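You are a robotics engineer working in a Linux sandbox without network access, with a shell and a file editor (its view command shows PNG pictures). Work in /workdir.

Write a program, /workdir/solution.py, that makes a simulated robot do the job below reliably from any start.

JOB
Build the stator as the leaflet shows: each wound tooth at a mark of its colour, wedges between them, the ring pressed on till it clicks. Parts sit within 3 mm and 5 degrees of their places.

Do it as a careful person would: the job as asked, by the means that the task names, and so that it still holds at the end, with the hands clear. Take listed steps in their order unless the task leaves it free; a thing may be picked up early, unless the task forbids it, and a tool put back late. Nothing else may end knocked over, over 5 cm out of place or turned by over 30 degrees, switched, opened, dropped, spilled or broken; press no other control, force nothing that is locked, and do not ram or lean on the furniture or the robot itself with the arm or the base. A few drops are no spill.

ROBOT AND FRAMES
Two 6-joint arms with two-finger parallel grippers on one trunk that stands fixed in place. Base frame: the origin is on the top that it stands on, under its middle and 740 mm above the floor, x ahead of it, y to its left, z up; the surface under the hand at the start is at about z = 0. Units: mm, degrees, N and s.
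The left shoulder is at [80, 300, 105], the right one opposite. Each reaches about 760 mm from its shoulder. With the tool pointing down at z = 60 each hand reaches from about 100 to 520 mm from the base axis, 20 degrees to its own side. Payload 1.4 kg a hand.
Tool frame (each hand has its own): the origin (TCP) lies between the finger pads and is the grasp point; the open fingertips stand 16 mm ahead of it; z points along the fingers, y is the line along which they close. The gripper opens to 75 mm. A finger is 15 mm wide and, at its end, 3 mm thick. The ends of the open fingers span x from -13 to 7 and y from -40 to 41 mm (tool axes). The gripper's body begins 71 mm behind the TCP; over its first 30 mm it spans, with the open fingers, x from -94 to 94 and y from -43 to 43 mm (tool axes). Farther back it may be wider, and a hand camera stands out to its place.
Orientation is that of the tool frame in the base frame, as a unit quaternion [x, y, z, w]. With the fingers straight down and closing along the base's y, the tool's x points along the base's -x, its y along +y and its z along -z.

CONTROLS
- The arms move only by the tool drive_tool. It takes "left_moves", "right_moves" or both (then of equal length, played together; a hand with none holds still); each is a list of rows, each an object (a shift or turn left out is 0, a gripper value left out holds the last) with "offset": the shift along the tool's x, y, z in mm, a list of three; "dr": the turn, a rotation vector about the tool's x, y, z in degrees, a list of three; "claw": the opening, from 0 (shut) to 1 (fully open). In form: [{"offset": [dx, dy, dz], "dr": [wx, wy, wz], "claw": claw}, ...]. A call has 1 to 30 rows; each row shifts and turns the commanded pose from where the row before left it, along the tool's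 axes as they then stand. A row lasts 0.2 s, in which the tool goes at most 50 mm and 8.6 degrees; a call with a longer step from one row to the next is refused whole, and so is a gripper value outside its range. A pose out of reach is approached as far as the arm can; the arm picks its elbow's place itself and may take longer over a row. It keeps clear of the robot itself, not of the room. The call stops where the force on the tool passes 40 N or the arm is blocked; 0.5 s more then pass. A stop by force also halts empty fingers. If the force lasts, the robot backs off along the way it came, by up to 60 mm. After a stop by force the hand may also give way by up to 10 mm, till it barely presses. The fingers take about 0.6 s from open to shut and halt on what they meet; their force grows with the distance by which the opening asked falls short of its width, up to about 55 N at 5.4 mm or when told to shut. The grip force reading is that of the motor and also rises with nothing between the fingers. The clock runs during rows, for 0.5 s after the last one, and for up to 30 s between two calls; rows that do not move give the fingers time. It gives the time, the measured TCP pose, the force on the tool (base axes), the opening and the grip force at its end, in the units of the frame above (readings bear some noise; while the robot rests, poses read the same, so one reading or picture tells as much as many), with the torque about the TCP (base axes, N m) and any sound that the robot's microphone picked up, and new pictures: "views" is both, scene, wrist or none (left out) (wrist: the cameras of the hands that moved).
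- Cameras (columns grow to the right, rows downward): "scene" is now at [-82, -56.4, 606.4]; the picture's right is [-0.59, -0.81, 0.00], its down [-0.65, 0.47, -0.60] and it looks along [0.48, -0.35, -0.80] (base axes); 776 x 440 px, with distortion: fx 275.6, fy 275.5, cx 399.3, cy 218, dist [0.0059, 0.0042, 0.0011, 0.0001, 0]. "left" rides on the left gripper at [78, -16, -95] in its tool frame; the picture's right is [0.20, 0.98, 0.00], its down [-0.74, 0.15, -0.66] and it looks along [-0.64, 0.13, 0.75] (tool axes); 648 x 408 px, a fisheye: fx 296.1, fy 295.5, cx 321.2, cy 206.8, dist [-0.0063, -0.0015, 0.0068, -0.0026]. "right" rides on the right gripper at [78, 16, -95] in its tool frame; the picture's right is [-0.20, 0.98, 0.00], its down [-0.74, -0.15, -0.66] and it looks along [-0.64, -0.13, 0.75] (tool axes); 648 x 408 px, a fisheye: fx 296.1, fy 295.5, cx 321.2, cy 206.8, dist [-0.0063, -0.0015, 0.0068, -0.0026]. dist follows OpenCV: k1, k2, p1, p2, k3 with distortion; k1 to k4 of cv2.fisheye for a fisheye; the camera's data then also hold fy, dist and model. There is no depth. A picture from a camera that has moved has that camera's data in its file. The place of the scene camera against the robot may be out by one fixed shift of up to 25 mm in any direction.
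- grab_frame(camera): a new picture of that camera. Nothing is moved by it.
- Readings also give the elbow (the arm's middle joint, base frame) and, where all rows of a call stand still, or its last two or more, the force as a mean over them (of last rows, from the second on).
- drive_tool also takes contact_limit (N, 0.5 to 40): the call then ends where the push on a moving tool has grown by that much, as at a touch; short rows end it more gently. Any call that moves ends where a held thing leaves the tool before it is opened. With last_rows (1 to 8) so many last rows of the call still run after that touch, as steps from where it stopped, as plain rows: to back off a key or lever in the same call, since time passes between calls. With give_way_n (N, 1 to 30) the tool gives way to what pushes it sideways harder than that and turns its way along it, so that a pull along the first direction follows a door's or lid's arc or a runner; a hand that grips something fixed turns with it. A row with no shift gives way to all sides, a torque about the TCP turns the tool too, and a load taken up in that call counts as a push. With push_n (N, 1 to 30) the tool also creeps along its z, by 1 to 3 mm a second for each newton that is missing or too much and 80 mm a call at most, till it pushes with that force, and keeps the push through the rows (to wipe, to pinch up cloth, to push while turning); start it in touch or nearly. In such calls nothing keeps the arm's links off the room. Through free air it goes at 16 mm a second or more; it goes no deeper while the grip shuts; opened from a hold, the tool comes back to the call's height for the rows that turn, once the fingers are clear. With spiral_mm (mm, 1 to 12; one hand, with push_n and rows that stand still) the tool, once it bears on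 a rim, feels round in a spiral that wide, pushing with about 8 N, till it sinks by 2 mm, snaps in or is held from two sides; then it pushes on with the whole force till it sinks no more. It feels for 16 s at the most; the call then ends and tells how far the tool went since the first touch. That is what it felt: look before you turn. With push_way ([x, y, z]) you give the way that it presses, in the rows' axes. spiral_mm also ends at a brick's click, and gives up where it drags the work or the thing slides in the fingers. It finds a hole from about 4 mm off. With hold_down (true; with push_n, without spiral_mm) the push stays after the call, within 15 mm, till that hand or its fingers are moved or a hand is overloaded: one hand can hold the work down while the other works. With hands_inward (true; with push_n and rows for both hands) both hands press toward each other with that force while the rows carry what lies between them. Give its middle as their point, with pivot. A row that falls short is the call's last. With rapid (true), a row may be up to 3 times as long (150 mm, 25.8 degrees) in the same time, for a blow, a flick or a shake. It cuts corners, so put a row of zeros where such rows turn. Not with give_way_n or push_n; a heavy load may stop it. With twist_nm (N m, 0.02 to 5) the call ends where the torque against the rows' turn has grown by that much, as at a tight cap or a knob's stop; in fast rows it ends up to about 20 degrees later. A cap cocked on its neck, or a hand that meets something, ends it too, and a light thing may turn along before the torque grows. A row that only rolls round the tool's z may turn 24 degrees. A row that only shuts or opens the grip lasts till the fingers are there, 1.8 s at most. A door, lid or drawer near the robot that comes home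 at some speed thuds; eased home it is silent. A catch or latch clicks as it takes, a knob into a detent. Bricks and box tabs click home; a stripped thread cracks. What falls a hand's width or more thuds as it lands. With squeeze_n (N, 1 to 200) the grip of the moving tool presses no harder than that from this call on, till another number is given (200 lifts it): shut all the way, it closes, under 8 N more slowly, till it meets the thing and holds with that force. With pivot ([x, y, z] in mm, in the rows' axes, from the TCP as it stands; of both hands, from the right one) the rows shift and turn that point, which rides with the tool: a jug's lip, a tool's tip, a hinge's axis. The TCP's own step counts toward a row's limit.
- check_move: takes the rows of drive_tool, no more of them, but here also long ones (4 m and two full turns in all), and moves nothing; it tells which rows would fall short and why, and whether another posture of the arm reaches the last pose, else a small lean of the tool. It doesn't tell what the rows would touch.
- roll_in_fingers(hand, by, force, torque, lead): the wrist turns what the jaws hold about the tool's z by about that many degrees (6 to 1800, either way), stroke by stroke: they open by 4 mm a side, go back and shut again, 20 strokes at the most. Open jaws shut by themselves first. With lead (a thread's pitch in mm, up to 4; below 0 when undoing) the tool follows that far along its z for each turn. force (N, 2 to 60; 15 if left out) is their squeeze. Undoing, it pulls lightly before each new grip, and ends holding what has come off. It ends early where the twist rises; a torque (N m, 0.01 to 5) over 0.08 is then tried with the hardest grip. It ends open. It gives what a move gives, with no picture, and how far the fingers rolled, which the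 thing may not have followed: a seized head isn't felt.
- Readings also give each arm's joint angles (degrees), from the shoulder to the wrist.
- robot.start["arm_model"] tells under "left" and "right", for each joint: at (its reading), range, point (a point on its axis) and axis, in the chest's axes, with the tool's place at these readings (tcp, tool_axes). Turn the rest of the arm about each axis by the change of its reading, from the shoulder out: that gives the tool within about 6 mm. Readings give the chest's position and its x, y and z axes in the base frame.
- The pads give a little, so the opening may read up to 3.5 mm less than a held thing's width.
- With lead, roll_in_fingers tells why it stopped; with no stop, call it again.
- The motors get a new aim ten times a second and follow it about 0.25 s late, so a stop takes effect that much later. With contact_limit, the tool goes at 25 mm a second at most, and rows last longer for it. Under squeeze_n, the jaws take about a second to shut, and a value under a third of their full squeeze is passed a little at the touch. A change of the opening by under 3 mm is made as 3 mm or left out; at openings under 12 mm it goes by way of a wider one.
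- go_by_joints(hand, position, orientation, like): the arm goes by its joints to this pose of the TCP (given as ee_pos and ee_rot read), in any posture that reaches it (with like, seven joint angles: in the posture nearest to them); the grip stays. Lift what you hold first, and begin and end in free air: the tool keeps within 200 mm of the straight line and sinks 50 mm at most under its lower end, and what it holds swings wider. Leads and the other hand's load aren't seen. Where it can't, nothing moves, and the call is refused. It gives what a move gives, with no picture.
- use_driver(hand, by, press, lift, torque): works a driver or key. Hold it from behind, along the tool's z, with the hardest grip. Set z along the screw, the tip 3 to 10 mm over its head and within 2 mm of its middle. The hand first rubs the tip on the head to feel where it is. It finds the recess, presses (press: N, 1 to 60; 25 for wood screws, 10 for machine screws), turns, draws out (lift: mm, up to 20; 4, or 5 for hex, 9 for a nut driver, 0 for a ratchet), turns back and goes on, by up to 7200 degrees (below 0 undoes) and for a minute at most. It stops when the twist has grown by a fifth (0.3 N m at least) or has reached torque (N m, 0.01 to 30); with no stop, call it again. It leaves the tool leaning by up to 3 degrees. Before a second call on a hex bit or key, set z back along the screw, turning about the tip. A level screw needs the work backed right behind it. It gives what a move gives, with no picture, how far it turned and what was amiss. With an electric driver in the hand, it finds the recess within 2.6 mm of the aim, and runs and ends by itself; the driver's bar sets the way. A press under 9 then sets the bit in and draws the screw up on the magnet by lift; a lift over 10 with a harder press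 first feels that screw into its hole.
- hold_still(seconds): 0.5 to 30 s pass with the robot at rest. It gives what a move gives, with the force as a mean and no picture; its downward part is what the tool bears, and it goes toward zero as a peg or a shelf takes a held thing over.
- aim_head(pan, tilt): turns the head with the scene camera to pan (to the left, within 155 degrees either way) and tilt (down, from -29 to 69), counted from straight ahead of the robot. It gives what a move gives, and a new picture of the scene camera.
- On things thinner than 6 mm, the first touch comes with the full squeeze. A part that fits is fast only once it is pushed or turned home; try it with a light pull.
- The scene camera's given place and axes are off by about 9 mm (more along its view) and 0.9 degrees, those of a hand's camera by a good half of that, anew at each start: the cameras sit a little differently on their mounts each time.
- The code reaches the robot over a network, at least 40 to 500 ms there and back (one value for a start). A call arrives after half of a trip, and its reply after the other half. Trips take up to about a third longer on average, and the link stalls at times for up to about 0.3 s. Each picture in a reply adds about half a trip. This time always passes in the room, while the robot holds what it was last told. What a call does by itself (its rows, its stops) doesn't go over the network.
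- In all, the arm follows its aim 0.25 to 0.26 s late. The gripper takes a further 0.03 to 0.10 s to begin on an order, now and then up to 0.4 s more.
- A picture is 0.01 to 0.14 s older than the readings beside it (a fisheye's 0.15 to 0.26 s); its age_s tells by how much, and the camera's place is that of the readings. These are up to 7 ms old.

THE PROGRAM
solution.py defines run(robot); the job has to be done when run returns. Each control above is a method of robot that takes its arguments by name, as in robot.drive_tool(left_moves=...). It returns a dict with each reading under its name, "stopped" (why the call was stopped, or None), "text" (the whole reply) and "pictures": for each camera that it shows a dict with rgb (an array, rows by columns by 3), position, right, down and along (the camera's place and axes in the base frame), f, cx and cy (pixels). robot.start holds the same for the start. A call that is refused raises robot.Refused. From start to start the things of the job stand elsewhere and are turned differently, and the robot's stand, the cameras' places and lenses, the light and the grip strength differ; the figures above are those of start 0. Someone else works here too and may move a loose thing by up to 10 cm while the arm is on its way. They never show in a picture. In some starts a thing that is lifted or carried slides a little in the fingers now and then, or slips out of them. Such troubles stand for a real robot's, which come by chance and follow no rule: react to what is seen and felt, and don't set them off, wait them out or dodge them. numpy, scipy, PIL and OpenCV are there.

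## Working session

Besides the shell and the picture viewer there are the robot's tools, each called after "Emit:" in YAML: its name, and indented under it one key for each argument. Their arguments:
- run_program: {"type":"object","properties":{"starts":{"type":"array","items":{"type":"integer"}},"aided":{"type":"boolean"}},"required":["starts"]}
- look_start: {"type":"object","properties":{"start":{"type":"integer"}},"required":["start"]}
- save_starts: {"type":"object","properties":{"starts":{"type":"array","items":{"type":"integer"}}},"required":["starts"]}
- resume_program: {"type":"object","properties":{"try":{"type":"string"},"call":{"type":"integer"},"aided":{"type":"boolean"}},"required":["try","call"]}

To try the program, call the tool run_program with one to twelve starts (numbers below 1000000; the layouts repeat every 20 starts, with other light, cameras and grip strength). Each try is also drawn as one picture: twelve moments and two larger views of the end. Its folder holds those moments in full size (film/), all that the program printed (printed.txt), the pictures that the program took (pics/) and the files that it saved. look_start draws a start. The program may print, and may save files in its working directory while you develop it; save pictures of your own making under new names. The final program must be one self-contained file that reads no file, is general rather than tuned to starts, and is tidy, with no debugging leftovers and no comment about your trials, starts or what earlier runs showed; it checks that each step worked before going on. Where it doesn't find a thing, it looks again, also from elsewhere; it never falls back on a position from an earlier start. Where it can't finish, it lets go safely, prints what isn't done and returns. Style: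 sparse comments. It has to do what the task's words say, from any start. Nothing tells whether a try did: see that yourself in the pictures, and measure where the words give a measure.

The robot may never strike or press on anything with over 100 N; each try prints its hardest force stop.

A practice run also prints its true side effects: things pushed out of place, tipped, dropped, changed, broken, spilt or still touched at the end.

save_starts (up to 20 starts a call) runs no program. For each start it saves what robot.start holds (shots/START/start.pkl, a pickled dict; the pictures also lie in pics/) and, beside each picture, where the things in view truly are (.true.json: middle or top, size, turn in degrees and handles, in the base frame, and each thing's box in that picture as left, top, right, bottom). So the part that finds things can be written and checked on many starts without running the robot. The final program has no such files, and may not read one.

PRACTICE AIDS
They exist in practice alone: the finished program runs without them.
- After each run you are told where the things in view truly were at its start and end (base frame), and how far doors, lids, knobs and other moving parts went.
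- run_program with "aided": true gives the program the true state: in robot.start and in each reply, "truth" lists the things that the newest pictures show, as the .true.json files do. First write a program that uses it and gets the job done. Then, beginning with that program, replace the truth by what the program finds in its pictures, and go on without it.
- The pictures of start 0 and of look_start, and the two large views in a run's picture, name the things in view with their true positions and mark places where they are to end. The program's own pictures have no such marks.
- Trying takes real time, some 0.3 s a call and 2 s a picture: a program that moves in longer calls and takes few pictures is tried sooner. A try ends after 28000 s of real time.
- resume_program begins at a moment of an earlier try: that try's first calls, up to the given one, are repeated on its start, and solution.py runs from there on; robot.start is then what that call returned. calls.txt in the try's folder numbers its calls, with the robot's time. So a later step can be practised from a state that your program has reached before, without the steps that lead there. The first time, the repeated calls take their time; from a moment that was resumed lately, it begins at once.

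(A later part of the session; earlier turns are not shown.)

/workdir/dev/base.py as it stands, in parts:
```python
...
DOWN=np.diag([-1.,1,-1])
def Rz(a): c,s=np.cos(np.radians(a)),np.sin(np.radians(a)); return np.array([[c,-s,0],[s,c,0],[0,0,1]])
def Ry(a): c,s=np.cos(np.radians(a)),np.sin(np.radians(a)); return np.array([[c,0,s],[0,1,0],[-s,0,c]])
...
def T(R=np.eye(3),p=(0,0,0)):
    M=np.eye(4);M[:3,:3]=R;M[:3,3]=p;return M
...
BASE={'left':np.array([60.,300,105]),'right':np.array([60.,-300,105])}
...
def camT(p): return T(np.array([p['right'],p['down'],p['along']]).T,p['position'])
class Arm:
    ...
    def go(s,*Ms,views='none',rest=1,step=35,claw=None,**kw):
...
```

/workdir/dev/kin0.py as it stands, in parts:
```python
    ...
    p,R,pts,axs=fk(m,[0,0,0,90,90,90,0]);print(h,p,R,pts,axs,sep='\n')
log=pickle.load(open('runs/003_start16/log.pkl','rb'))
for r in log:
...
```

Emit:
run_program:
  starts: [15]

```text
start 15: the program ran to its end; ended at 107 s after 81 calls; force stops 0; side effects: none; picture: runs/004_start15/film.png
truly, at the start (base frame, mm): red wound tooth middle [415.0, 327.0, 34.0], turned 1.0 degrees; yellow wound tooth middle [335.0, 545.0, 34.0], turned -161.0 degrees; blue wound tooth middle [407.0, 383.0, 34.0], turned -7.0 degrees; red wound tooth middle [274.0, 420.0, 34.0], turned 17.0 degrees; yellow wound tooth middle [350.0, 482.0, 34.0], turned -11.0 degrees; blue wound tooth middle [414.0, 464.0, 34.0], turned 3.0 degrees; red wound tooth middle [266.0, 350.0, 34.0], turned 44.0 degrees; yellow wound tooth middle [336.0, 410.0, 34.0], turned 3.0 degrees; blue wound tooth middle [253.0, 220.0, 34.0], turned -20.0 degrees; cream spacer wedge middle [192.0, -61.0, 45.0], turned -109.0 degrees; cream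 spacer wedge middle [175.0, -110.0, 45.0], turned -109.0 degrees; cream spacer wedge middle [158.0, -160.0, 45.0], turned -109.0 degrees; cream spacer wedge middle [230.0, -74.0, 45.0], turned -109.0 degrees; cream spacer wedge middle [213.0, -123.0, 45.0], turned -109.0 degrees; cream spacer wedge middle [196.0, -173.0, 45.0], turned -109.0 degrees; cream spacer wedge middle [268.0, -87.0, 45.0], turned -109.0 degrees
truly, at the end (base frame, mm): red wound tooth middle [415.0, 327.0, 34.0], turned 1.0 degrees; yellow wound tooth middle [335.0, 545.0, 34.0], turned -161.0 degrees; blue wound tooth middle [407.0, 383.0, 34.0], turned -7.0 degrees; red wound tooth middle [274.0, 420.0, 34.0], turned 17.0 degrees; yellow wound tooth middle [350.0, 482.0, 34.0], turned -11.0 degrees; blue wound tooth middle [414.0, 464.0, 34.0], turned 3.0 degrees; red wound tooth middle [266.0, 350.0, 34.0], turned 44.0 degrees; yellow wound tooth middle [336.0, 410.0, 34.0], turned 3.0 degrees; blue wound tooth middle [253.0, 220.0, 34.0], turned -20.0 degrees; cream spacer wedge middle [192.0, -61.0, 45.0], turned -109.0 degrees; cream spacer wedge middle [175.0, -110.0, 45.0], turned -109.0 degrees; cream spacer wedge middle [158.0, -160.0, 45.0], turned -109.0 degrees; cream spacer wedge middle [230.0, -74.0, 45.0], turned -109.0 degrees; cream spacer wedge middle [213.0, -123.0, 45.0], turned -109.0 degrees; cream spacer wedge middle [196.0, -173.0, 45.0], turned -109.0 degrees; cream spacer wedge middle [268.0, -87.0, 45.0], turned -109.0 degrees
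[ 0.  0. -0.  0. -2. -0.] [-0.14 -0.18 -0.1  -0.2  -1.45  0.15] [-0.14 -0.18 -0.1  -0.2   0.55  0.15] [1.23 0.68 0.96] [-0.8, 0.6, -0.6] 81.2
[ 0.  0. -0.  0. -0. -0.] [-0.05 -0.13 -0.22 -0.14 -0.3   0.05] [-0.05 -0.13 -0.22 -0.14 -0.3   0.05] [ 1.3 -1.3  1.3] [0.5, 1.1, 0.3] 82.4
joint 5
[ 0.  0. -0.  0. -0.  2.] [-0.11 -0.19 -0.16 -0.13 -0.18  1.72] [-0.11 -0.19 -0.16 -0.13 -0.18 -0.28] [ 0.97 -0.96  1.4 ] [0.3, 0.2, -0.9] 83.7
[ 0.   0.   0.   0.  -0.   2.3] [-0.12 -0.22 -0.13 -0.13 -0.18  1.72] [-0.12 -0.22 -0.13 -0.13 -0.18 -0.58] [ 0.86 -0.73  1.4 ] [-0.5, 0.8, 0.0] 84.9
[ 0.   0.  -0.   0.  -0.   2.6] [ 0.04 -0.22 -0.13 -0.14 -0.29  2.02] [ 0.04 -0.22 -0.13 -0.14 -0.29 -0.58] [ 0.95 -0.3   1.4 ] [-0.7, -0.2, 1.4] 86.2
[ 0.   0.   0.   0.  -0.   2.3] [ 0.04 -0.22 -0.13 -0.14 -0.29  2.02] [ 0.04 -0.22 -0.13 -0.14 -0.29 -0.28] [ 0.96 -0.53  1.4 ] [0.3, 0.8, -0.4] 87.5
[ 0.  0. -0.  0. -0.  2.] [-0.11 -0.32 -0.02 -0.25 -0.16  1.94] [-0.11 -0.32 -0.02 -0.25 -0.16 -0.06] [ 0.87 -1.06  1.4 ] [-0.5, 0.2, -0.4] 88.7
[-0.   0.   0.   0.  -0.   1.7] [-0.11 -0.35  0.   -0.25 -0.16  1.95] [-0.11 -0.35  0.   -0.25 -0.16  0.25] [ 0.78 -1.29  1.4 ] [0.1, -0.3, -0.1] 90.0
[ 0.   0.  -0.   0.  -0.   1.4] [-0.   -0.08 -0.24 -0.05 -0.19  1.61] [-0.   -0.08 -0.24 -0.05 -0.19  0.21] [ 1.09 -0.82  1.2 ] [-0.8, -1.2, -0.4] 91.2
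[ 0.   0.  -0.   0.  -0.   1.1] [ 0.03 -0.19 -0.12 -0.17 -0.18  1.46] [ 0.03 -0.19 -0.12 -0.17 -0.18  0.36] [ 1.09 -0.75  1.2 ] [0.1, -0.3, 0.0] 92.5
[ 0.   0.   0.   0.  -0.   0.8] [ 0.02 -0.21 -0.1  -0.17 -0.18  1.25] [ 0.02 -0.21 -0.1  -0.17 -0.18  0.45] [ 1.   -0.88  1.2 ] [-0.7, -0.1, 0.0] 93.7
[ 0.   0.   0.   0.  -0.   0.5] [ 0.11 -0.17 -0.19 -0.12 -0.18  0.8 ] [ 0.11 -0.17 -0.19 -0.12 -0.18  0.3 ] [ 1.2  -0.32  1.4 ] [0.7, -0.2, -0.3] 95.0
[ 0.  0. -0.  0. -0. -0.] [ 0.08 -0.08 -0.28 -0.   -0.2   0.27] [ 0.08 -0.08 -0.28 -0.   -0.2   0.27] [ 1.1 -0.5  1.4] [0.5, 1.2, 0.3] 96.2
[ 0.  0. -0.  0. -0. -2.] [ 0.09 -0.21 -0.07 -0.19 -0.19 -1.81] [ 0.09 -0.21 -0.07 -0.19 -0.19  0.19] [ 0.97 -0.34  1.1 ] [0.5, -0.7, 0.2] 97.5
[ 0.  0. -0.  0. -0. -0.] [ 0.01 -0.07 -0.27 -0.02 -0.2  -0.58] [ 0.01 -0.07 -0.27 -0.02 -0.2  -0.58] [ 1.1 -0.2  1.3] [-0.2, -0.3, 0.6] 98.7
hold
[ 0.  0. -0.  0. -0. -0.] [ 0.01 -0.09 -0.22 -0.05 -0.2  -0.58] [ 0.01 -0.09 -0.22 -0.05 -0.2  -0.58] [ 1.  -0.2  1.2] [-0.5, 0.0, 0.3] 102.5
[ 0.  0. -0.  0. -0. -0.] [ 0.   -0.12 -0.17 -0.08 -0.2  -0.58] [ 0.   -0.12 -0.17 -0.08 -0.2  -0.58] [ 0.9 -0.2  1.1] [0.2, -0.1, 0.9] 106.3
```

```bash
cd /workdir; cut -d']' -f2-4 runs/004_start15/printed.txt | head -72
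```

```text
joint 0
 [ 1.45  0.39  0.11 -0.01  0.31  0.15] [-0.55  0.39  0.11 -0.01  0.31  0.15] [-0.38 -1.89 -2.2 
 [1.84 0.33 0.02 0.12 0.19 0.11] [-0.46  0.33  0.02  0.12  0.19  0.11] [-0.58 -1.76 -1.5 
 [2.01 0.32 0.01 0.15 0.31 0.06] [-0.59  0.32  0.01  0.15  0.31  0.06] [-0.67 -2.03 -1.4 
 [1.94 0.31 0.03 0.15 0.31 0.13] [-0.36  0.31  0.03  0.15  0.31  0.13] [-0.68 -0.96 -1.4 
 [1.87 0.33 0.09 0.05 0.19 0.08] [-0.13  0.33  0.09  0.05  0.19  0.08] [-0.48 -0.09 -1.8 
 [1.75 0.32 0.06 0.1  0.19 0.08] [0.05 0.32 0.06 0.1  0.19 0.08] [-0.47  0.78 -1.6 
 [1.44 0.32 0.08 0.08 0.19 0.17] [0.04 0.32 0.08 0.08 0.19 0.17] [-0.45  0.65 -1.7 
 [1.16 0.35 0.02 0.1  0.19 0.21] [0.06 0.35 0.02 0.1  0.19 0.21] [-0.32  0.72 -1.6 
 [0.93 0.3  0.1  0.07 0.19 0.21] [0.13 0.3  0.1  0.07 0.19 0.21] [-0.49  1.09 -1.7 
 [0.48 0.3  0.15 0.03 0.19 0.2 ] [-0.02  0.3   0.15  0.03  0.19  0.2 ] [-0.55  0.36 -1.9 
 [0.05 0.29 0.08 0.12 0.19 0.18] [0.05 0.29 0.08 0.12 0.19 0.18] [-0.6  0.7 -1.5
 [-1.98  0.31  0.07  0.1   0.18  0.15] [0.02 0.31 0.07 0.1  0.18 0.15] [-0.48  0.55 -1.6 
 [-0.5   0.31  0.1   0.08  0.18  0.16] [-0.5   0.31  0.1   0.08  0.18  0.16] [-0.8 -2.  -1.7
joint 1
 [-0.33  1.41  0.05  0.17  0.19  0.1 ] [-0.33 -0.59  0.05  0.17  0.19  0.1 ] [-1.21 -1.03  2.64
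 [-0.25  1.34  0.12  0.06  0.2   0.13] [-0.25 -0.96  0.12  0.06  0.2   0.13] [-1.09 -0.63  4.02
 [-0.21  1.8   0.16  0.12  0.14  0.21] [-0.21 -0.8   0.16  0.12  0.14  0.21] [-1.46 -0.62  3.19
 [-0.29  1.81  0.19  0.08  0.14  0.18] [-0.29 -0.49  0.19  0.08  0.14  0.18] [-1.39 -1.03  1.62
 [-0.29  1.9   0.09  0.21  0.13  0.18] [-0.29 -0.1   0.09  0.21  0.13  0.18] [-1.41 -1.03  0.34
 [-0.33  1.84  0.11  0.14  0.26  0.22] [-0.33  0.14  0.11  0.14  0.26  0.22] [-1.12 -0.94 -0.93
 [-0.28  1.81  0.12  0.16  0.26  0.17] [-0.28  0.41  0.12  0.16  0.26  0.17] [-1.13 -0.65 -2.2 
 [-0.04  1.74  0.05  0.05  0.06  0.04] [-0.04  0.64  0.05  0.05  0.06  0.04] [-0.23 -0.06 -3.07
 [-0.09  1.43 -0.02  0.09  0.09  0.1 ] [-0.09  0.63 -0.02  0.09  0.09  0.1 ] [-0.12 -0.27 -2.75
 [-0.16  0.96  0.11  0.09  0.12  0.16] [-0.16  0.46  0.11  0.09  0.12  0.16] [-0.71 -0.48 -2.42
 [-0.14  0.69  0.04  0.1   0.15  0.14] [-0.14  0.69  0.04  0.1   0.15  0.14] [-0.3 -0.3 -3.2
 [-0.11 -1.17 -0.08  0.1  -0.01 -0.  ] [-0.11  0.83 -0.08  0.1  -0.01 -0.  ] [ 0.33 -0.6  -3.41
 [-0.12 -1.05  0.09 -0.08 -0.02  0.12] [-0.12 -1.05  0.09 -0.08 -0.02  0.12] [-0.6 -0.7  4.4
joint 2
 [-0.22 -0.55  1.6   0.11  0.12  0.1 ] [-0.22 -0.55 -0.4   0.11  0.12  0.1 ] [ 0.94 -0.86  3.93
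 [-0.11 -0.62  2.05  0.08  0.09  0.11] [-0.11 -0.62 -0.25  0.08  0.09  0.11] [ 0.5  -0.38  3.67
 [-0.07 -0.61  2.15  0.08  0.08  0.07] [-0.07 -0.61 -0.45  0.08  0.08  0.07] [ 1.36 -0.3   4.31
 [-0.09 -0.65  2.27  0.    0.08  0.09] [-0.09 -0.65 -0.03  0.    0.08  0.09] [-0.1  -0.28  2.97
 [-0.15 -0.57  2.27 -0.06  0.19  0.15] [-0.15 -0.57  0.27 -0.06  0.19  0.15] [-1.06 -0.16  1.53
 [-0.06 -0.44  2.18  0.11  0.06  0.06] [-0.06 -0.44  0.48  0.11  0.06  0.06] [-2.61  0.05  0.38
 [-0.18 -0.39  2.05 -0.04  0.08  0.07] [-0.18 -0.39  0.65 -0.04  0.08  0.07] [-2.76 -0.43 -0.58
 [-0.21 -0.4   1.69 -0.02  0.11  0.09] [-0.21 -0.4   0.59 -0.02  0.11  0.09] [-2.6  -0.52 -0.34
 [-0.21 -0.31  1.16  0.09  0.14  0.1 ] [-0.21 -0.31  0.36  0.09  0.14  0.1 ] [-2.03 -0.5   0.19
 [-0.2  -0.38  1.21 -0.02  0.15  0.08] [-0.2  -0.38  0.71 -0.02  0.15  0.08] [-3.06 -0.29 -0.89
 [-0.18 -0.37  0.63  0.1   0.08  0.07] [-0.18 -0.37  0.63  0.1   0.08  0.07] [-3.2 -0.4 -0.5
 [-0.14 -0.46 -1.49 -0.02 -0.05  0.03] [-0.14 -0.46  0.51 -0.02 -0.05  0.03] [-2.29 -0.66  0.19
 [-0.21 -0.32 -0.85  0.14 -0.02  0.09] [-0.21 -0.32 -0.85  0.14 -0.02  0.09] [ 2.6 -1.4  4.7
joint 3
 [-0.51 -0.4  -0.47  2.03  0.12  0.17] [-0.51 -0.4  -0.47  0.03  0.12  0.17] [ 1.32 -2.37  3.42
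 [-0.32 -0.37 -0.32  2.08  0.1   0.21] [-0.32 -0.37 -0.32 -0.22  0.1   0.21] [ 1.87 -1.59  2.55
 [-0.2  -0.35 -0.27  2.24  0.07  0.2 ] [-0.2  -0.35 -0.27 -0.36  0.07  0.2 ] [ 2.31 -1.1   2.16
 [-0.14 -0.34 -0.27  2.22  0.08  0.14] [-0.14 -0.34 -0.27 -0.08  0.08  0.14] [ 1.17 -0.69  2.35
 [-0.2  -0.39 -0.2   2.1   0.09  0.2 ] [-0.2  -0.39 -0.2   0.1   0.09  0.2 ] [ 0.12 -0.87  2.52
 [-0.22 -0.31 -0.27  1.86  0.11  0.22] [-0.22 -0.31 -0.27  0.16  0.11  0.22] [ 0.18 -0.96  2.49
 [-0.31 -0.3  -0.29  1.87  0.11  0.2 ] [-0.31 -0.3  -0.29  0.47  0.11  0.2 ] [-1.07 -1.24  2.76
 [-0.28 -0.14 -0.39  1.58  0.13  0.16] [-0.28 -0.14 -0.39  0.48  0.13  0.16] [-0.61 -1.02  2.41
 [-0.29 -0.16 -0.36  1.57  0.13  0.18] [-0.29 -0.16 -0.36  0.77  0.13  0.18] [-1.96 -1.01  2.66
 [-0.24 -0.31 -0.18  1.07  0.06  0.12] [-0.24 -0.31 -0.18  0.57  0.06  0.12] [-1.91 -0.89  2.51
 [-0.28 -0.25 -0.23  0.71  0.09  0.16] [-0.28 -0.25 -0.23  0.71  0.09  0.16] [-2.3 -1.   2.5
 [-0.15 -0.35 -0.02 -1.59 -0.04  0.15] [-0.15 -0.35 -0.02  0.41 -0.04  0.15] [-1.88 -0.82  1.98
 [-0.1  -0.21 -0.19 -0.4  -0.04  0.1 ] [-0.1  -0.21 -0.19 -0.4  -0.04  0.1 ] [ 2.3 -0.9  1.4
joint 4
 [-0.18 -0.18 -0.22 -0.25  1.56  0.17] [-0.18 -0.18 -0.22 -0.25 -0.44  0.17] [ 1.66 -2.48  1.44
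 [-0.24 -0.21 -0.18 -0.23  2.02  0.12] [-0.24 -0.21 -0.18 -0.23 -0.28  0.12] [ 1.38 -2.25  1.43
 [-0.14 -0.22 -0.16 -0.23  2.01  0.13] [-0.14 -0.22 -0.16 -0.23 -0.59  0.13] [ 1.3  -2.62  1.41
 [-0.16 -0.22 -0.17 -0.23  2.02  0.15] [-0.16 -0.22 -0.17 -0.23 -0.28  0.15] [ 1.38 -1.85  1.43
 [-0.1  -0.21 -0.18 -0.24  1.9   0.09] [-0.1  -0.21 -0.18 -0.24 -0.1   0.09] [ 1.56 -0.98  1.44
 [-0.25 -0.21 -0.18 -0.23  1.9   0.13] [-0.25 -0.21 -0.18 -0.23  0.2   0.13] [ 1.55 -0.91  1.45
 [-0.19 -0.18 -0.22 -0.25  1.67  0.06] [-0.19 -0.18 -0.22 -0.25  0.27  0.06] [ 1.83 -0.35  1.45
 [-0.15 -0.24 -0.13 -0.3   1.44  0.14] [-0.15 -0.24 -0.13 -0.3   0.34  0.14] [1.71 0.02 1.35
 [-0.2  -0.28 -0.11 -0.3   1.22  0.08] [-0.2  -0.28 -0.11 -0.3   0.42  0.08] [ 1.59 -0.01  1.44
 [-0.21 -0.18 -0.19 -0.22  1.09  0.09] [-0.21 -0.18 -0.19 -0.22  0.59  0.09] [1.67 0.45 1.33
 [-0.17 -0.27 -0.11 -0.27  0.41  0.16] [-0.17 -0.27 -0.11 -0.27  0.41  0.16] [1.5 0.1 1.4
 [-0.14 -0.18 -0.1  -0.2  -1.45  0.15] [-0.14 -0.18 -0.1  -0.2   0.55  0.15] [1.23 0.68 0.96
 [-0.05 -0.13 -0.22 -0.14 -0.3   0.05] [-0.05 -0.13 -0.22 -0.14 -0.3   0.05] [ 1.3 -1.3  1.3
joint 5
 [-0.11 -0.19 -0.16 -0.13 -0.18  1.72] [-0.11 -0.19 -0.16 -0.13 -0.18 -0.28] [ 0.97 -0.96  1.4 
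```

```bash
cd /workdir; cat > solution.py <<'E'
import sys; sys.path.insert(0,'/workdir/dev')
from base import *
def run(robot):
    log=[]
    L=Arm(robot,'left',log);R=Arm(robot,'right',log)
    def P(p,yaw,pitch=0,bear=0): return T(Rz(bear)@Ry(-pitch)@Rz(yaw-bear)@DOWN,p)
    w='wrist'
    L.go(P((380,296,140),0))
    # housing
    L.go(P((360,100,140),-30,15,-40))
    for p,yaw,pitch in [((375,-55,100),-45,8),((350,-35,100),-45,8),((350,-20,100),0,8),((330,-10,100),45,8),((300,-70,100),-100,8),((270,-40,100),-150,8)]:
        L.go(P(p,yaw,pitch,-48),views=w)
    L.go(P((330,100,140),-30,10,-40))
    # teeth from the side
    L.go(P((330,160,115),-25,25,-30),views=w)
    L.go(P((430,110,110),-25,35,-25),views=w)
    L.go(P((350,270,110),-5,25,-5),views=w)
    L.go(P((294,274,120),-7),views=w)
    L.go(P((294,274,120),83),views=w)
    L.go(P((294,274,76),83),views=w)
    r=L.go(L.cmd,claw=0,rest=5,views=w);print(r['text'])
    L.go(P((294,274,150),83),views='both')
    L.go(P((300,100,170),-60,10,-40),views='both')
    # other hand looks
    R.go(P((380,-296,140),0))
    R.go(P((300,-100,130),60,50,60),views='both')
    R.go(P((280,20,120),55,50,55),views='both')
    for yaw in (-120,-30,0,30):
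        L.go(P((300,100,170),yaw,5,-40));log.append(robot.grab_frame(camera='right'))
    R.go(P((300,-200,140),30,20,30))
    # rack
    R.go(P((235,-205,120),29),views=w)
    R.go(P((221,-215,120),-61),views=w)
    R.go(P((221,-215,120),119),views=w)
    R.go(P((300,-180,120),25,25,25),views=w)
    # ring
    R.go(P((380,-230,130),0))
    R.go(P((450,-230,50),0),views=w)
    R.go(P((490,-230,50),0,15),views=w)
    R.go(P((500,-230,60),0,35),views=w)
    pickle.dump(log,open('log.pkl','wb'))
E
python3 - <<'E'
import sys; sys.path.insert(0,'/workdir/dev'); sys.path.insert(0,'/workdir')
from base import *
import solution
class Fake:
    start=pickle.load(open('/workdir/shots/16/start.pkl','rb'))
    def drive_tool(s,**k): return s.start
    def grab_frame(s,**k): return s.start
import os; os.chdir('/tmp'); solution.run(Fake())
E
```

```text
Traceback (most recent call last):
  File "<stdin>", line 8, in <module>
  File "/workdir/solution.py", line 12, in run
    L.go(P(p,yaw,pitch,-48),views=w)
    ~~~~^^^^^^^^^^^^^^^^^^^^^^^^^^^^
  File "/workdir/dev/base.py", line 46, in go
    q=ik(s.h,M); assert q is not None and q[3]<88 and abs(q[5])<118,q
                        ^^^^^^^^^^^^^^^^^^^^^^^^^^^^^^^^^^^^^^^^^^^
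AssertionError: None
```

```bash
cd /workdir; cat >> dev/base.py <<'E'
def project(pic,Pc):
    Pc=np.asarray(Pc,float);k=np.asarray(pic['dist']);x,y,z=Pc[...,0],Pc[...,1],Pc[...,2]
    if pic['model']=='fisheye':
        r=np.hypot(x,y)+1e-9;t=np.arctan2(r,z);t2=t*t
        s=t*(1+t2*(k[0]+t2*(k[1]+t2*(k[2]+t2*k[3]))))/r;u,v=x*s,y*s
    else:
        a,b=x/z,y/z;r2=a*a+b*b;g=1+r2*(k[0]+r2*(k[1]+r2*k[4]))
        u=a*g+2*k[2]*a*b+k[3]*(r2+2*a*a);v=b*g+k[2]*(r2+2*b*b)+2*k[3]*a*b
    return np.stack([pic['f']*u+pic['cx'],pic['fy']*v+pic['cy']],-1)
def rays(pic,uv):
    uv=np.asarray(uv,float).reshape(-1,1,2);K=np.array([[pic['f'],0,pic['cx']],[0,pic['fy'],pic['cy']],[0,0,1]]);k=np.asarray(pic['dist'],float)
    if pic['model']=='fisheye':
        u=(uv[:,0]-K[:2,2])/[K[0,0],K[1,1]];r=np.hypot(*u.T)+1e-9;t=r.copy()
        for _ in range(8): t2=t*t;t=r/(1+t2*(k[0]+t2*(k[1]+t2*(k[2]+t2*k[3]))))
        return np.c_[u*(np.sin(t)/r)[:,None],np.cos(t)]
    u=cv2.undistortPoints(uv,K,k)[:,0];d=np.c_[u,np.ones(len(u))];return d/np.linalg.norm(d,axis=1)[:,None]
def onplane(pic,uv,z,C=None):
    C=camT(pic) if C is None else C;d=rays(pic,uv)@C[:3,:3].T
    return C[:3,3]+d*((z-C[2,3])/d[:,2])[:,None]
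E
python3 - <<'E'
import sys; sys.path.insert(0,'/workdir/dev')
from base import *
px={0:(367,200),1:(363,152),2:(412,182),3:(390,166),4:(384,150),5:(373,153),6:(450,177),7:(386,168)}
for s,(u,v) in {8:(316,148),9:(861,140),10:(1474,156),11:(330,464),12:(927,440),13:(1436,483),14:(307,772),15:(855,802),16:(1493,835),17:(321,1125),18:(834,1105),19:(1487,1163)}.items(): px[s]=((u%582)/.75,(v%330)/.75)
for s in range(20):
    p=pickle.load(open(f'/workdir/shots/{s}/start.pkl','rb'))['pictures']['scene']
    c=onplane(p,px[s],58)[0];print(s,c.round(),[int(np.linalg.norm((c-BASE[h])[:2])) for h in BASE])
p=pickle.load(open(f'/workdir/shots/16/start.pkl','rb'))['pictures']['scene'];print(onplane(p,((1582-1164)/.75,(812-660)/.75),10))
E
```

```text
0 [ 345. -261.   58.] [629, 287]
1 [351.  53.  58.] [381, 457]
2 [398. 279.  58.] [338, 670]
3 [ 372. -274.   58.] [653, 312]
4 [390.  60.  58.] [408, 488]
5 [ 413. -155.   58.] [575, 381]
6 [373. -51.  58.] [470, 399]
7 [357. 237.  58.] [303, 613]
8 [357. 124.  58.] [345, 518]
9 [371. 129.  58.] [354, 529]
10 [354. 132.  58.] [338, 522]
11 [370.  19.  58.] [417, 444]
12 [369. 238.  58.] [315, 620]
13 [386.  57.  58.] [406, 482]
14 [ 427. -141.   58.] [573, 400]
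15 [369. 129.  58.] [353, 528]
16 [364. -60.  58.] [470, 387]
17 [370.  45.  58.] [401, 463]
18 [ 390. -174.   58.] [577, 353]
19 [358. -64.  58.] [470, 379]
[[ 499.4  -342.94   10.  ]]
```

```bash
cd /workdir; cat > solution.py <<'E'
import sys; sys.path.insert(0,'/workdir/dev')
from base import *
def run(robot):
    log=[]
    L=Arm(robot,'left',log);R=Arm(robot,'right',log)
    def P(p,yaw,pitch=0,bear=0): return T(Rz(bear)@Ry(-pitch)@Rz(yaw-bear)@DOWN,p)
    w='wrist'
    R.go(P((380,-296,140),0))
    R.go(P((360,-100,140),38,10,38))
    for p,yaw,pitch in [((400,-30,95),38,6),((370,-55,95),38,3),((364,-30,95),90,3),((335,-40,95),145,3),((390,-80,95),-15,3),((375,-95,95),-70,3)]:
        R.go(P(p,yaw,pitch,38),views=w)
    R.go(P((375,-55,120),38,3,38),views=w)
    R.go(P((330,-90,110),38,30,38),views=w)
    L.go(P((380,296,140),0))
    L.go(P((330,160,115),-25,25,-30),views=w)
    L.go(P((430,110,110),-25,35,-25),views=w)
    L.go(P((350,270,110),-5,25,-5),views=w)
    L.go(P((294,274,120),-7),views=w)
    L.go(P((294,274,120),83),views=w)
    L.go(P((294,274,48),83),views=w)
    r=L.go(L.cmd,claw=0,rest=5,views=w);print(r['text'])
    L.go(P((294,274,150),83),views='both')
    R.go(P((300,-200,140),30,20,30))
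    L.go(P((290,90,200),-60,10,-40),views='both')
    R.go(P((230,-120,140),55,50,55),views='both')
    R.go(P((280,0,130),55,50,55),views='both')
    for yaw in (-120,-30,0,30):
        L.go(P((290,90,200),yaw,10,-40));log.append(robot.grab_frame(camera='right'))
    R.go(P((230,-120,140),55,50,55))
    R.go(P((300,-200,140),30,20,30))
    R.go(P((235,-205,120),29),views=w)
    R.go(P((221,-215,120),-61),views=w)
    R.go(P((221,-215,120),119),views=w)
    R.go(P((300,-180,120),25,25,25),views=w)
    R.go(P((380,-330,130),0))
    R.go(P((460,-330,50),0,5),views=w)
    R.go(P((520,-335,50),0,15),views=w)
    R.go(P((500,-335,60),0,35),views=w)
    pickle.dump(log,open('log.pkl','wb'))
E
cat > dev/dry.py <<'E'
import sys; sys.path.insert(0,'/workdir/dev'); sys.path.insert(0,'/workdir')
from base import *
import solution
class Fake:
    start=pickle.load(open('/workdir/shots/16/start.pkl','rb'))
    def drive_tool(s,**k): return s.start
    def grab_frame(s,**k): return s.start
import os; os.chdir('/tmp'); solution.run(Fake())
E
python3 dev/dry.py | tail -1
```

```text
head pan, tilt: [2.0, 50.3]
```

Emit:
run_program:
  starts: [16]
  aided: true

```text
start 16: the program ran to its end; ended at 84 s after 41 calls; force stops 0; side effects: tooth5 is still touched; picture: runs/005_start16/film.png
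truly, at the start (base frame, mm): red wound tooth middle [284.0, 59.0, 34.0], turned 25.0 degrees; yellow wound tooth middle [160.0, 271.0, 34.0], turned -31.0 degrees; blue wound tooth middle [494.0, 158.0, 34.0], turned 5.0 degrees; red wound tooth middle [155.0, 114.0, 34.0], turned 37.0 degrees; yellow wound tooth middle [294.0, 274.0, 34.0], turned -7.0 degrees; blue wound tooth middle [476.0, 298.0, 34.0], turned -14.0 degrees; red wound tooth middle [265.0, 177.0, 34.0], turned -175.0 degrees; yellow wound tooth middle [462.0, 225.0, 34.0], turned -15.0 degrees; blue wound tooth middle [385.0, 138.0, 34.0], turned 12.0 degrees; cream spacer wedge middle [160.0, -189.0, 45.0], turned -61.0 degrees; cream spacer wedge middle [186.0, -234.0, 45.0], turned -61.0 degrees; cream spacer wedge middle [211.0, -280.0, 45.0], turned -61.0 degrees; cream spacer wedge middle [195.0, -169.0, 45.0], turned -61.0 degrees; cream spacer wedge middle [221.0, -215.0, 45.0], turned -61.0 degrees; cream spacer wedge middle [246.0, -260.0, 45.0], turned -61.0 degrees; cream spacer wedge middle [230.0, -150.0, 45.0], turned -61.0 degrees
truly, at the end (base frame, mm): red wound tooth middle [284.0, 59.0, 34.0], turned 25.0 degrees; yellow wound tooth middle [160.0, 271.0, 34.0], turned -31.0 degrees; blue wound tooth middle [494.0, 158.0, 34.0], turned 5.0 degrees; red wound tooth middle [155.0, 114.0, 34.0], turned 37.0 degrees; yellow wound tooth middle [290.0, 93.0, 173.0], turned -61.0 degrees; blue wound tooth middle [476.0, 298.0, 34.0], turned -14.0 degrees; red wound tooth middle [265.0, 177.0, 34.0], turned -175.0 degrees; yellow wound tooth middle [462.0, 225.0, 34.0], turned -15.0 degrees; blue wound tooth middle [385.0, 138.0, 34.0], turned 12.0 degrees; cream spacer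 wedge middle [160.0, -189.0, 45.0], turned -61.0 degrees; cream spacer wedge middle [186.0, -234.0, 45.0], turned -61.0 degrees; cream spacer wedge middle [211.0, -280.0, 45.0], turned -61.0 degrees; cream spacer wedge middle [195.0, -169.0, 45.0], turned -61.0 degrees; cream spacer wedge middle [221.0, -215.0, 45.0], turned -61.0 degrees; cream spacer wedge middle [246.0, -260.0, 45.0], turned -61.0 degrees; cream spacer wedge middle [230.0, -150.0, 45.0], turned -61.0 degrees
time_s: 38.9
left_ee_pos: [294.9, 274.2, 51.5]
left_ee_rot: [-0.66, 0.751, -0.002, 0.004]
left_ft_force: [0.6, -1.6, 2.1]
left_mean force: [0.4, -0.62, 2.17]
left_ft_torque: [0.07, -0.03, -0.04]
left_width: 38.1
left_grip_force: 58.5
left_joint angles: [-4.1, -4.7, 0.0, 126.0, 58.2, 90.2, 78.6]
left_elbow: [58.9, 300.0, 368.1]
right_ee_pos: [329.9, -90.2, 109.5]
right_ee_rot: [-0.314, 0.915, 0.084, 0.24]
right_ft_force: [1.7, 1.0, 1.4]
right_mean force: [1.7, 0.7, 0.54]
right_ft_torque: [-0.01, 0.01, 0.04]
right_width: 75.0
right_grip_force: 0.1
right_joint angles: [37.8, -1.8, 0.0, 112.1, 40.3, 89.8, 0.0]
right_elbow: [68.8, -293.0, 369.1]
left joints allow a turn about the tool's z of: [210.0, -30.0]
chest position: [0.0, 0.0, 105.3]
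chest axes: [[1.0, 0.0, 0.0], [0.0, 1.0, 0.0], [0.0, 0.0, 1.0]]
head pan, tilt: [2.0, 50.3]
```

```bash
cd /workdir; ls runs/005_start16/pics/*.png | xargs -n1 basename | tr '\n' ' '; cat > dev/lm.py <<'E'
import sys; sys.path.insert(0,'/workdir/dev')
from base import *
def getpics(run):
    log=pickle.load(open(run+'/log.pkl','rb'));out=[]
    for r in log:
        for c,p in (r.get('pictures') or {}).items():
            out.append(dict(p,cam=c,read={k:v for k,v in r.items() if k!='pictures'}))
    return out
def mont(ims,cols,out,sc=1,labels=None):
    o=[]
    for i,im in enumerate(ims):
        im=np.ascontiguousarray(im[:,:,::-1]) if im.ndim==3 else cv2.cvtColor(im,cv2.COLOR_GRAY2BGR)
        if sc!=1: im=cv2.resize(im,None,fx=sc,fy=sc,interpolation=cv2.INTER_CUBIC if sc>1 else cv2.INTER_AREA)
        cv2.putText(im,str(labels[i] if labels is not None else i),(3,14),0,.5,(255,0,255),1);o.append(im)
    H=max(i.shape[0] for i in o);W=max(i.shape[1] for i in o)
    o=[cv2.copyMakeBorder(i,0,H-i.shape[0],0,W-i.shape[1],0) for i in o]
    while len(o)%cols: o.append(np.zeros_like(o[0]))
    cv2.imwrite(out,np.vstack([np.hstack(o[i:i+cols]) for i in range(0,len(o),cols)]))
E
python3 - <<'E'
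import sys; sys.path.insert(0,'/workdir/dev')
from lm import *
P=getpics('/workdir/runs/005_start16')
idx=[i for i,p in enumerate(P) if p['cam']!='scene']
mont([P[i]['rgb'] for i in idx],6,'/workdir/dev/a.png',.5,idx)
E
```

```text
000_left.png 000_right.png 000_scene.png 003_right.png 004_right.png 006_right.png 007_right.png 008_right.png 010_right.png 011_right.png 013_right.png 015_left.png 016_left.png 018_left.png 019_left.png 020_left.png 022_left.png 023_left.png 024_left.png 024_scene.png 026_left.png 026_scene.png 027_right.png 027_scene.png 028_right.png 028_scene.png 030_right.png 033_right.png 035_right.png 037_right.png 041_right.png 042_right.png 044_right.png 046_right.png 049_right.png 050_right.png 051_right.png 
```

View /workdir/dev/a.png

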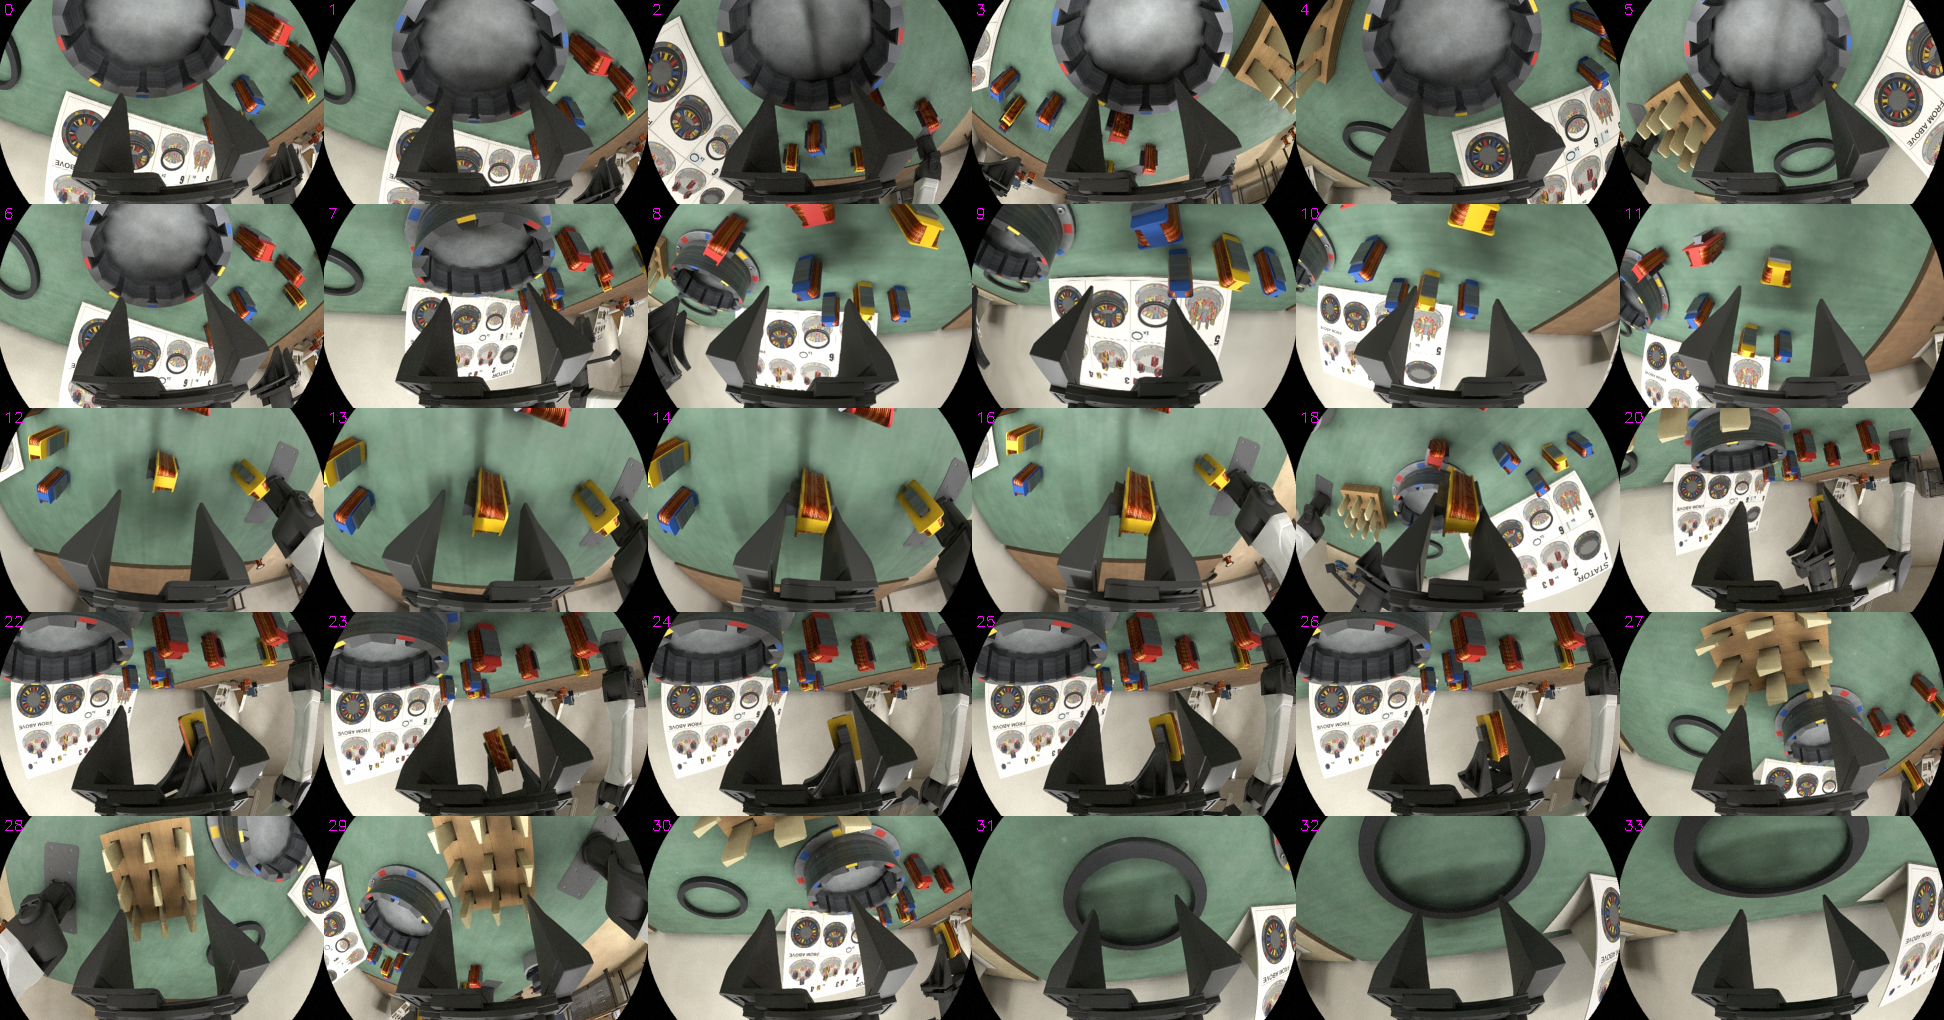

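```bash
cd /workdir; python3 - <<'E'
import sys; sys.path.insert(0,'/workdir/dev')
from lm import *
P=getpics('/workdir/runs/005_start16')
g=lambda im:(255*(im/255.)**.6).astype(np.uint8)
mont([g(P[1]['rgb'][0:260,110:510]),g(P[4]['rgb'][0:260,110:510])],1,'/workdir/dev/a.png',3)
mont([g(P[14]['rgb'][100:280,260:400])[::-1,::-1],g(P[18]['rgb'][100:280,260:400])[::-1,::-1],g(P[23]['rgb'][190:370,290:430])[::-1,::-1],g(P[11]['rgb'][40:220,240:380])[::-1,::-1]],4,'/workdir/dev/b.png',3.5)
E
```

```text
(no output)
```

View /workdir/dev/a.png

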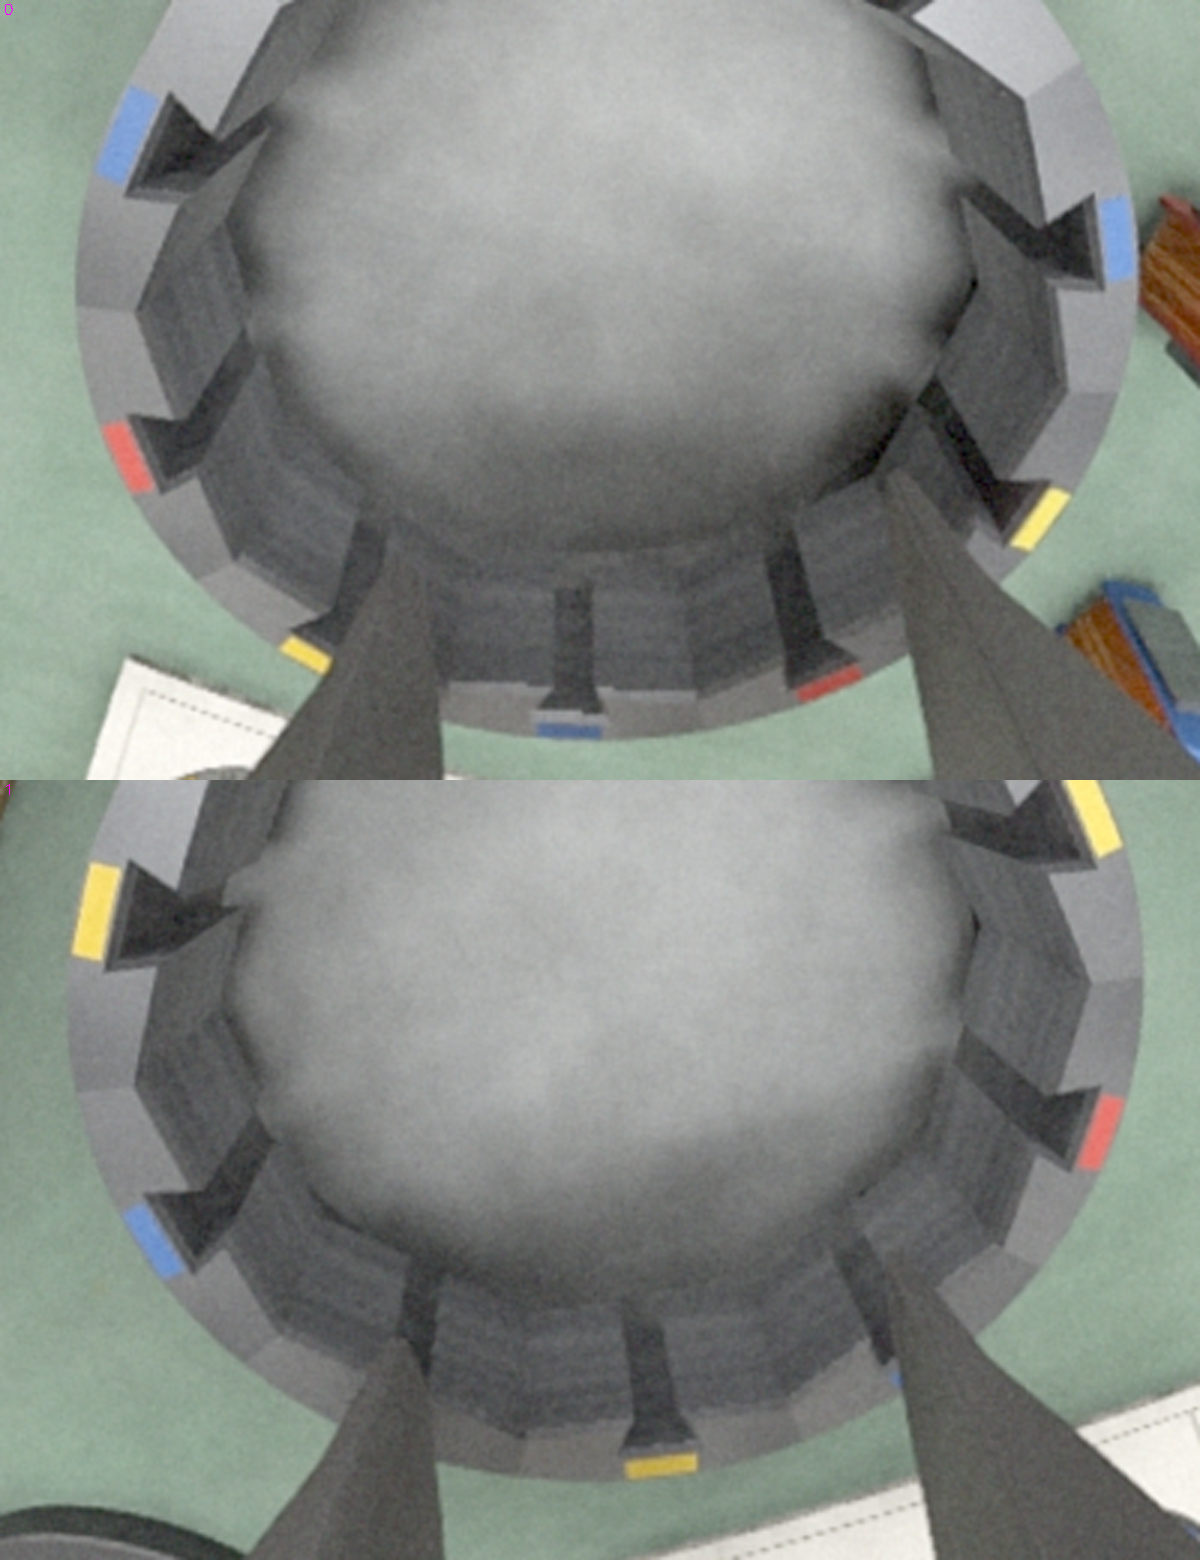

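View /workdir/dev/b.png

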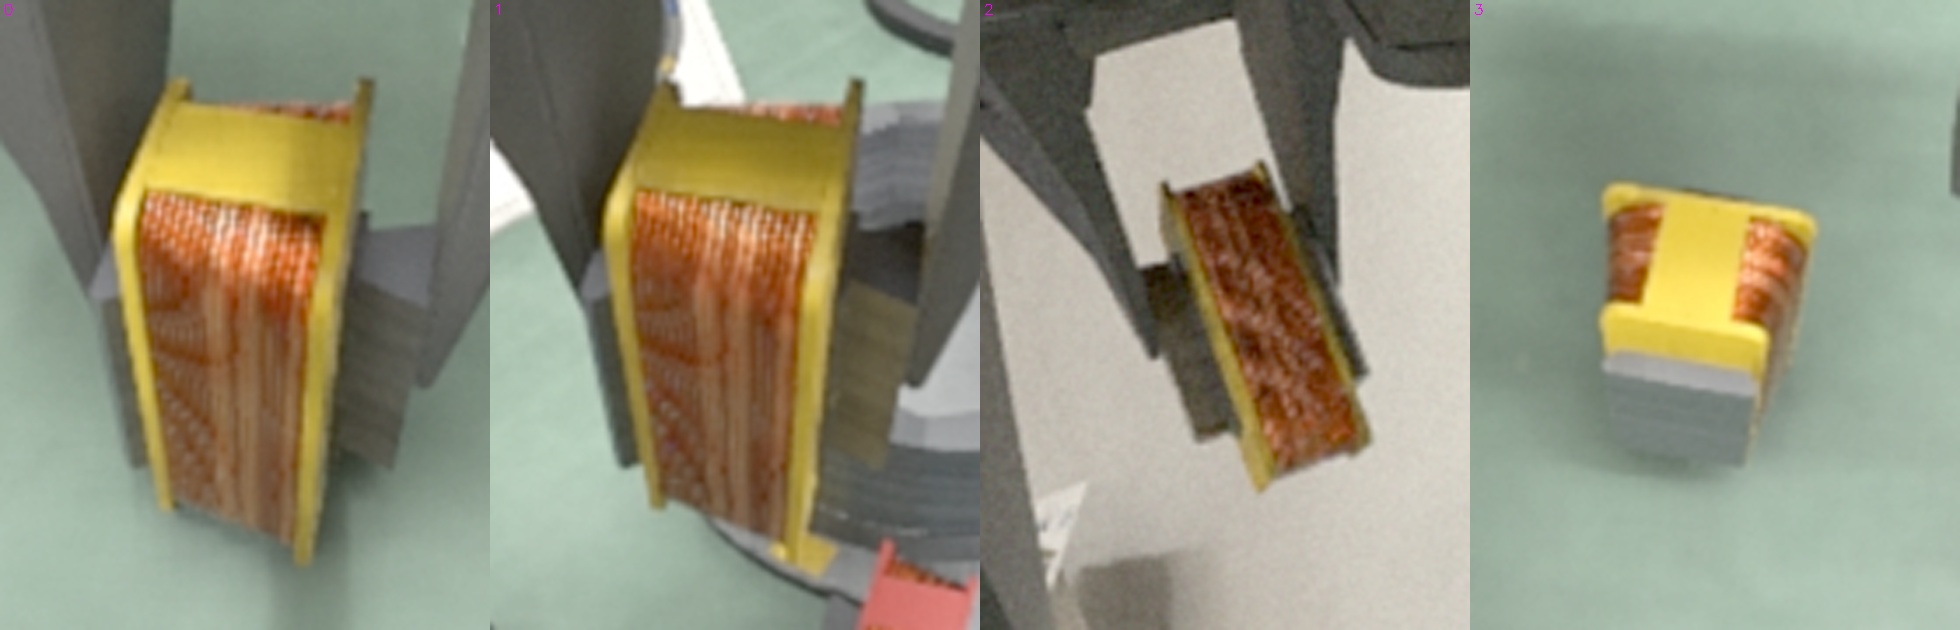

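```bash
cd /workdir
python3 - <<'E'
import sys; sys.path.insert(0,'/workdir/dev')
from lm import *
ims=[];lab=[]
for s in [1,2,3,4,6,8,9,10,11,13,14,16,17,18,19,0]:
    d=pickle.load(open(f'/workdir/shots/{s}/start.pkl','rb'))
    c='right' if s in (0,3,14,18) else 'left'
    ims.append(d['pictures'][c]['rgb']);lab.append(s)
mont(ims,4,'/workdir/dev/a.png',.7,lab)
E
```

```text
(no output)
```

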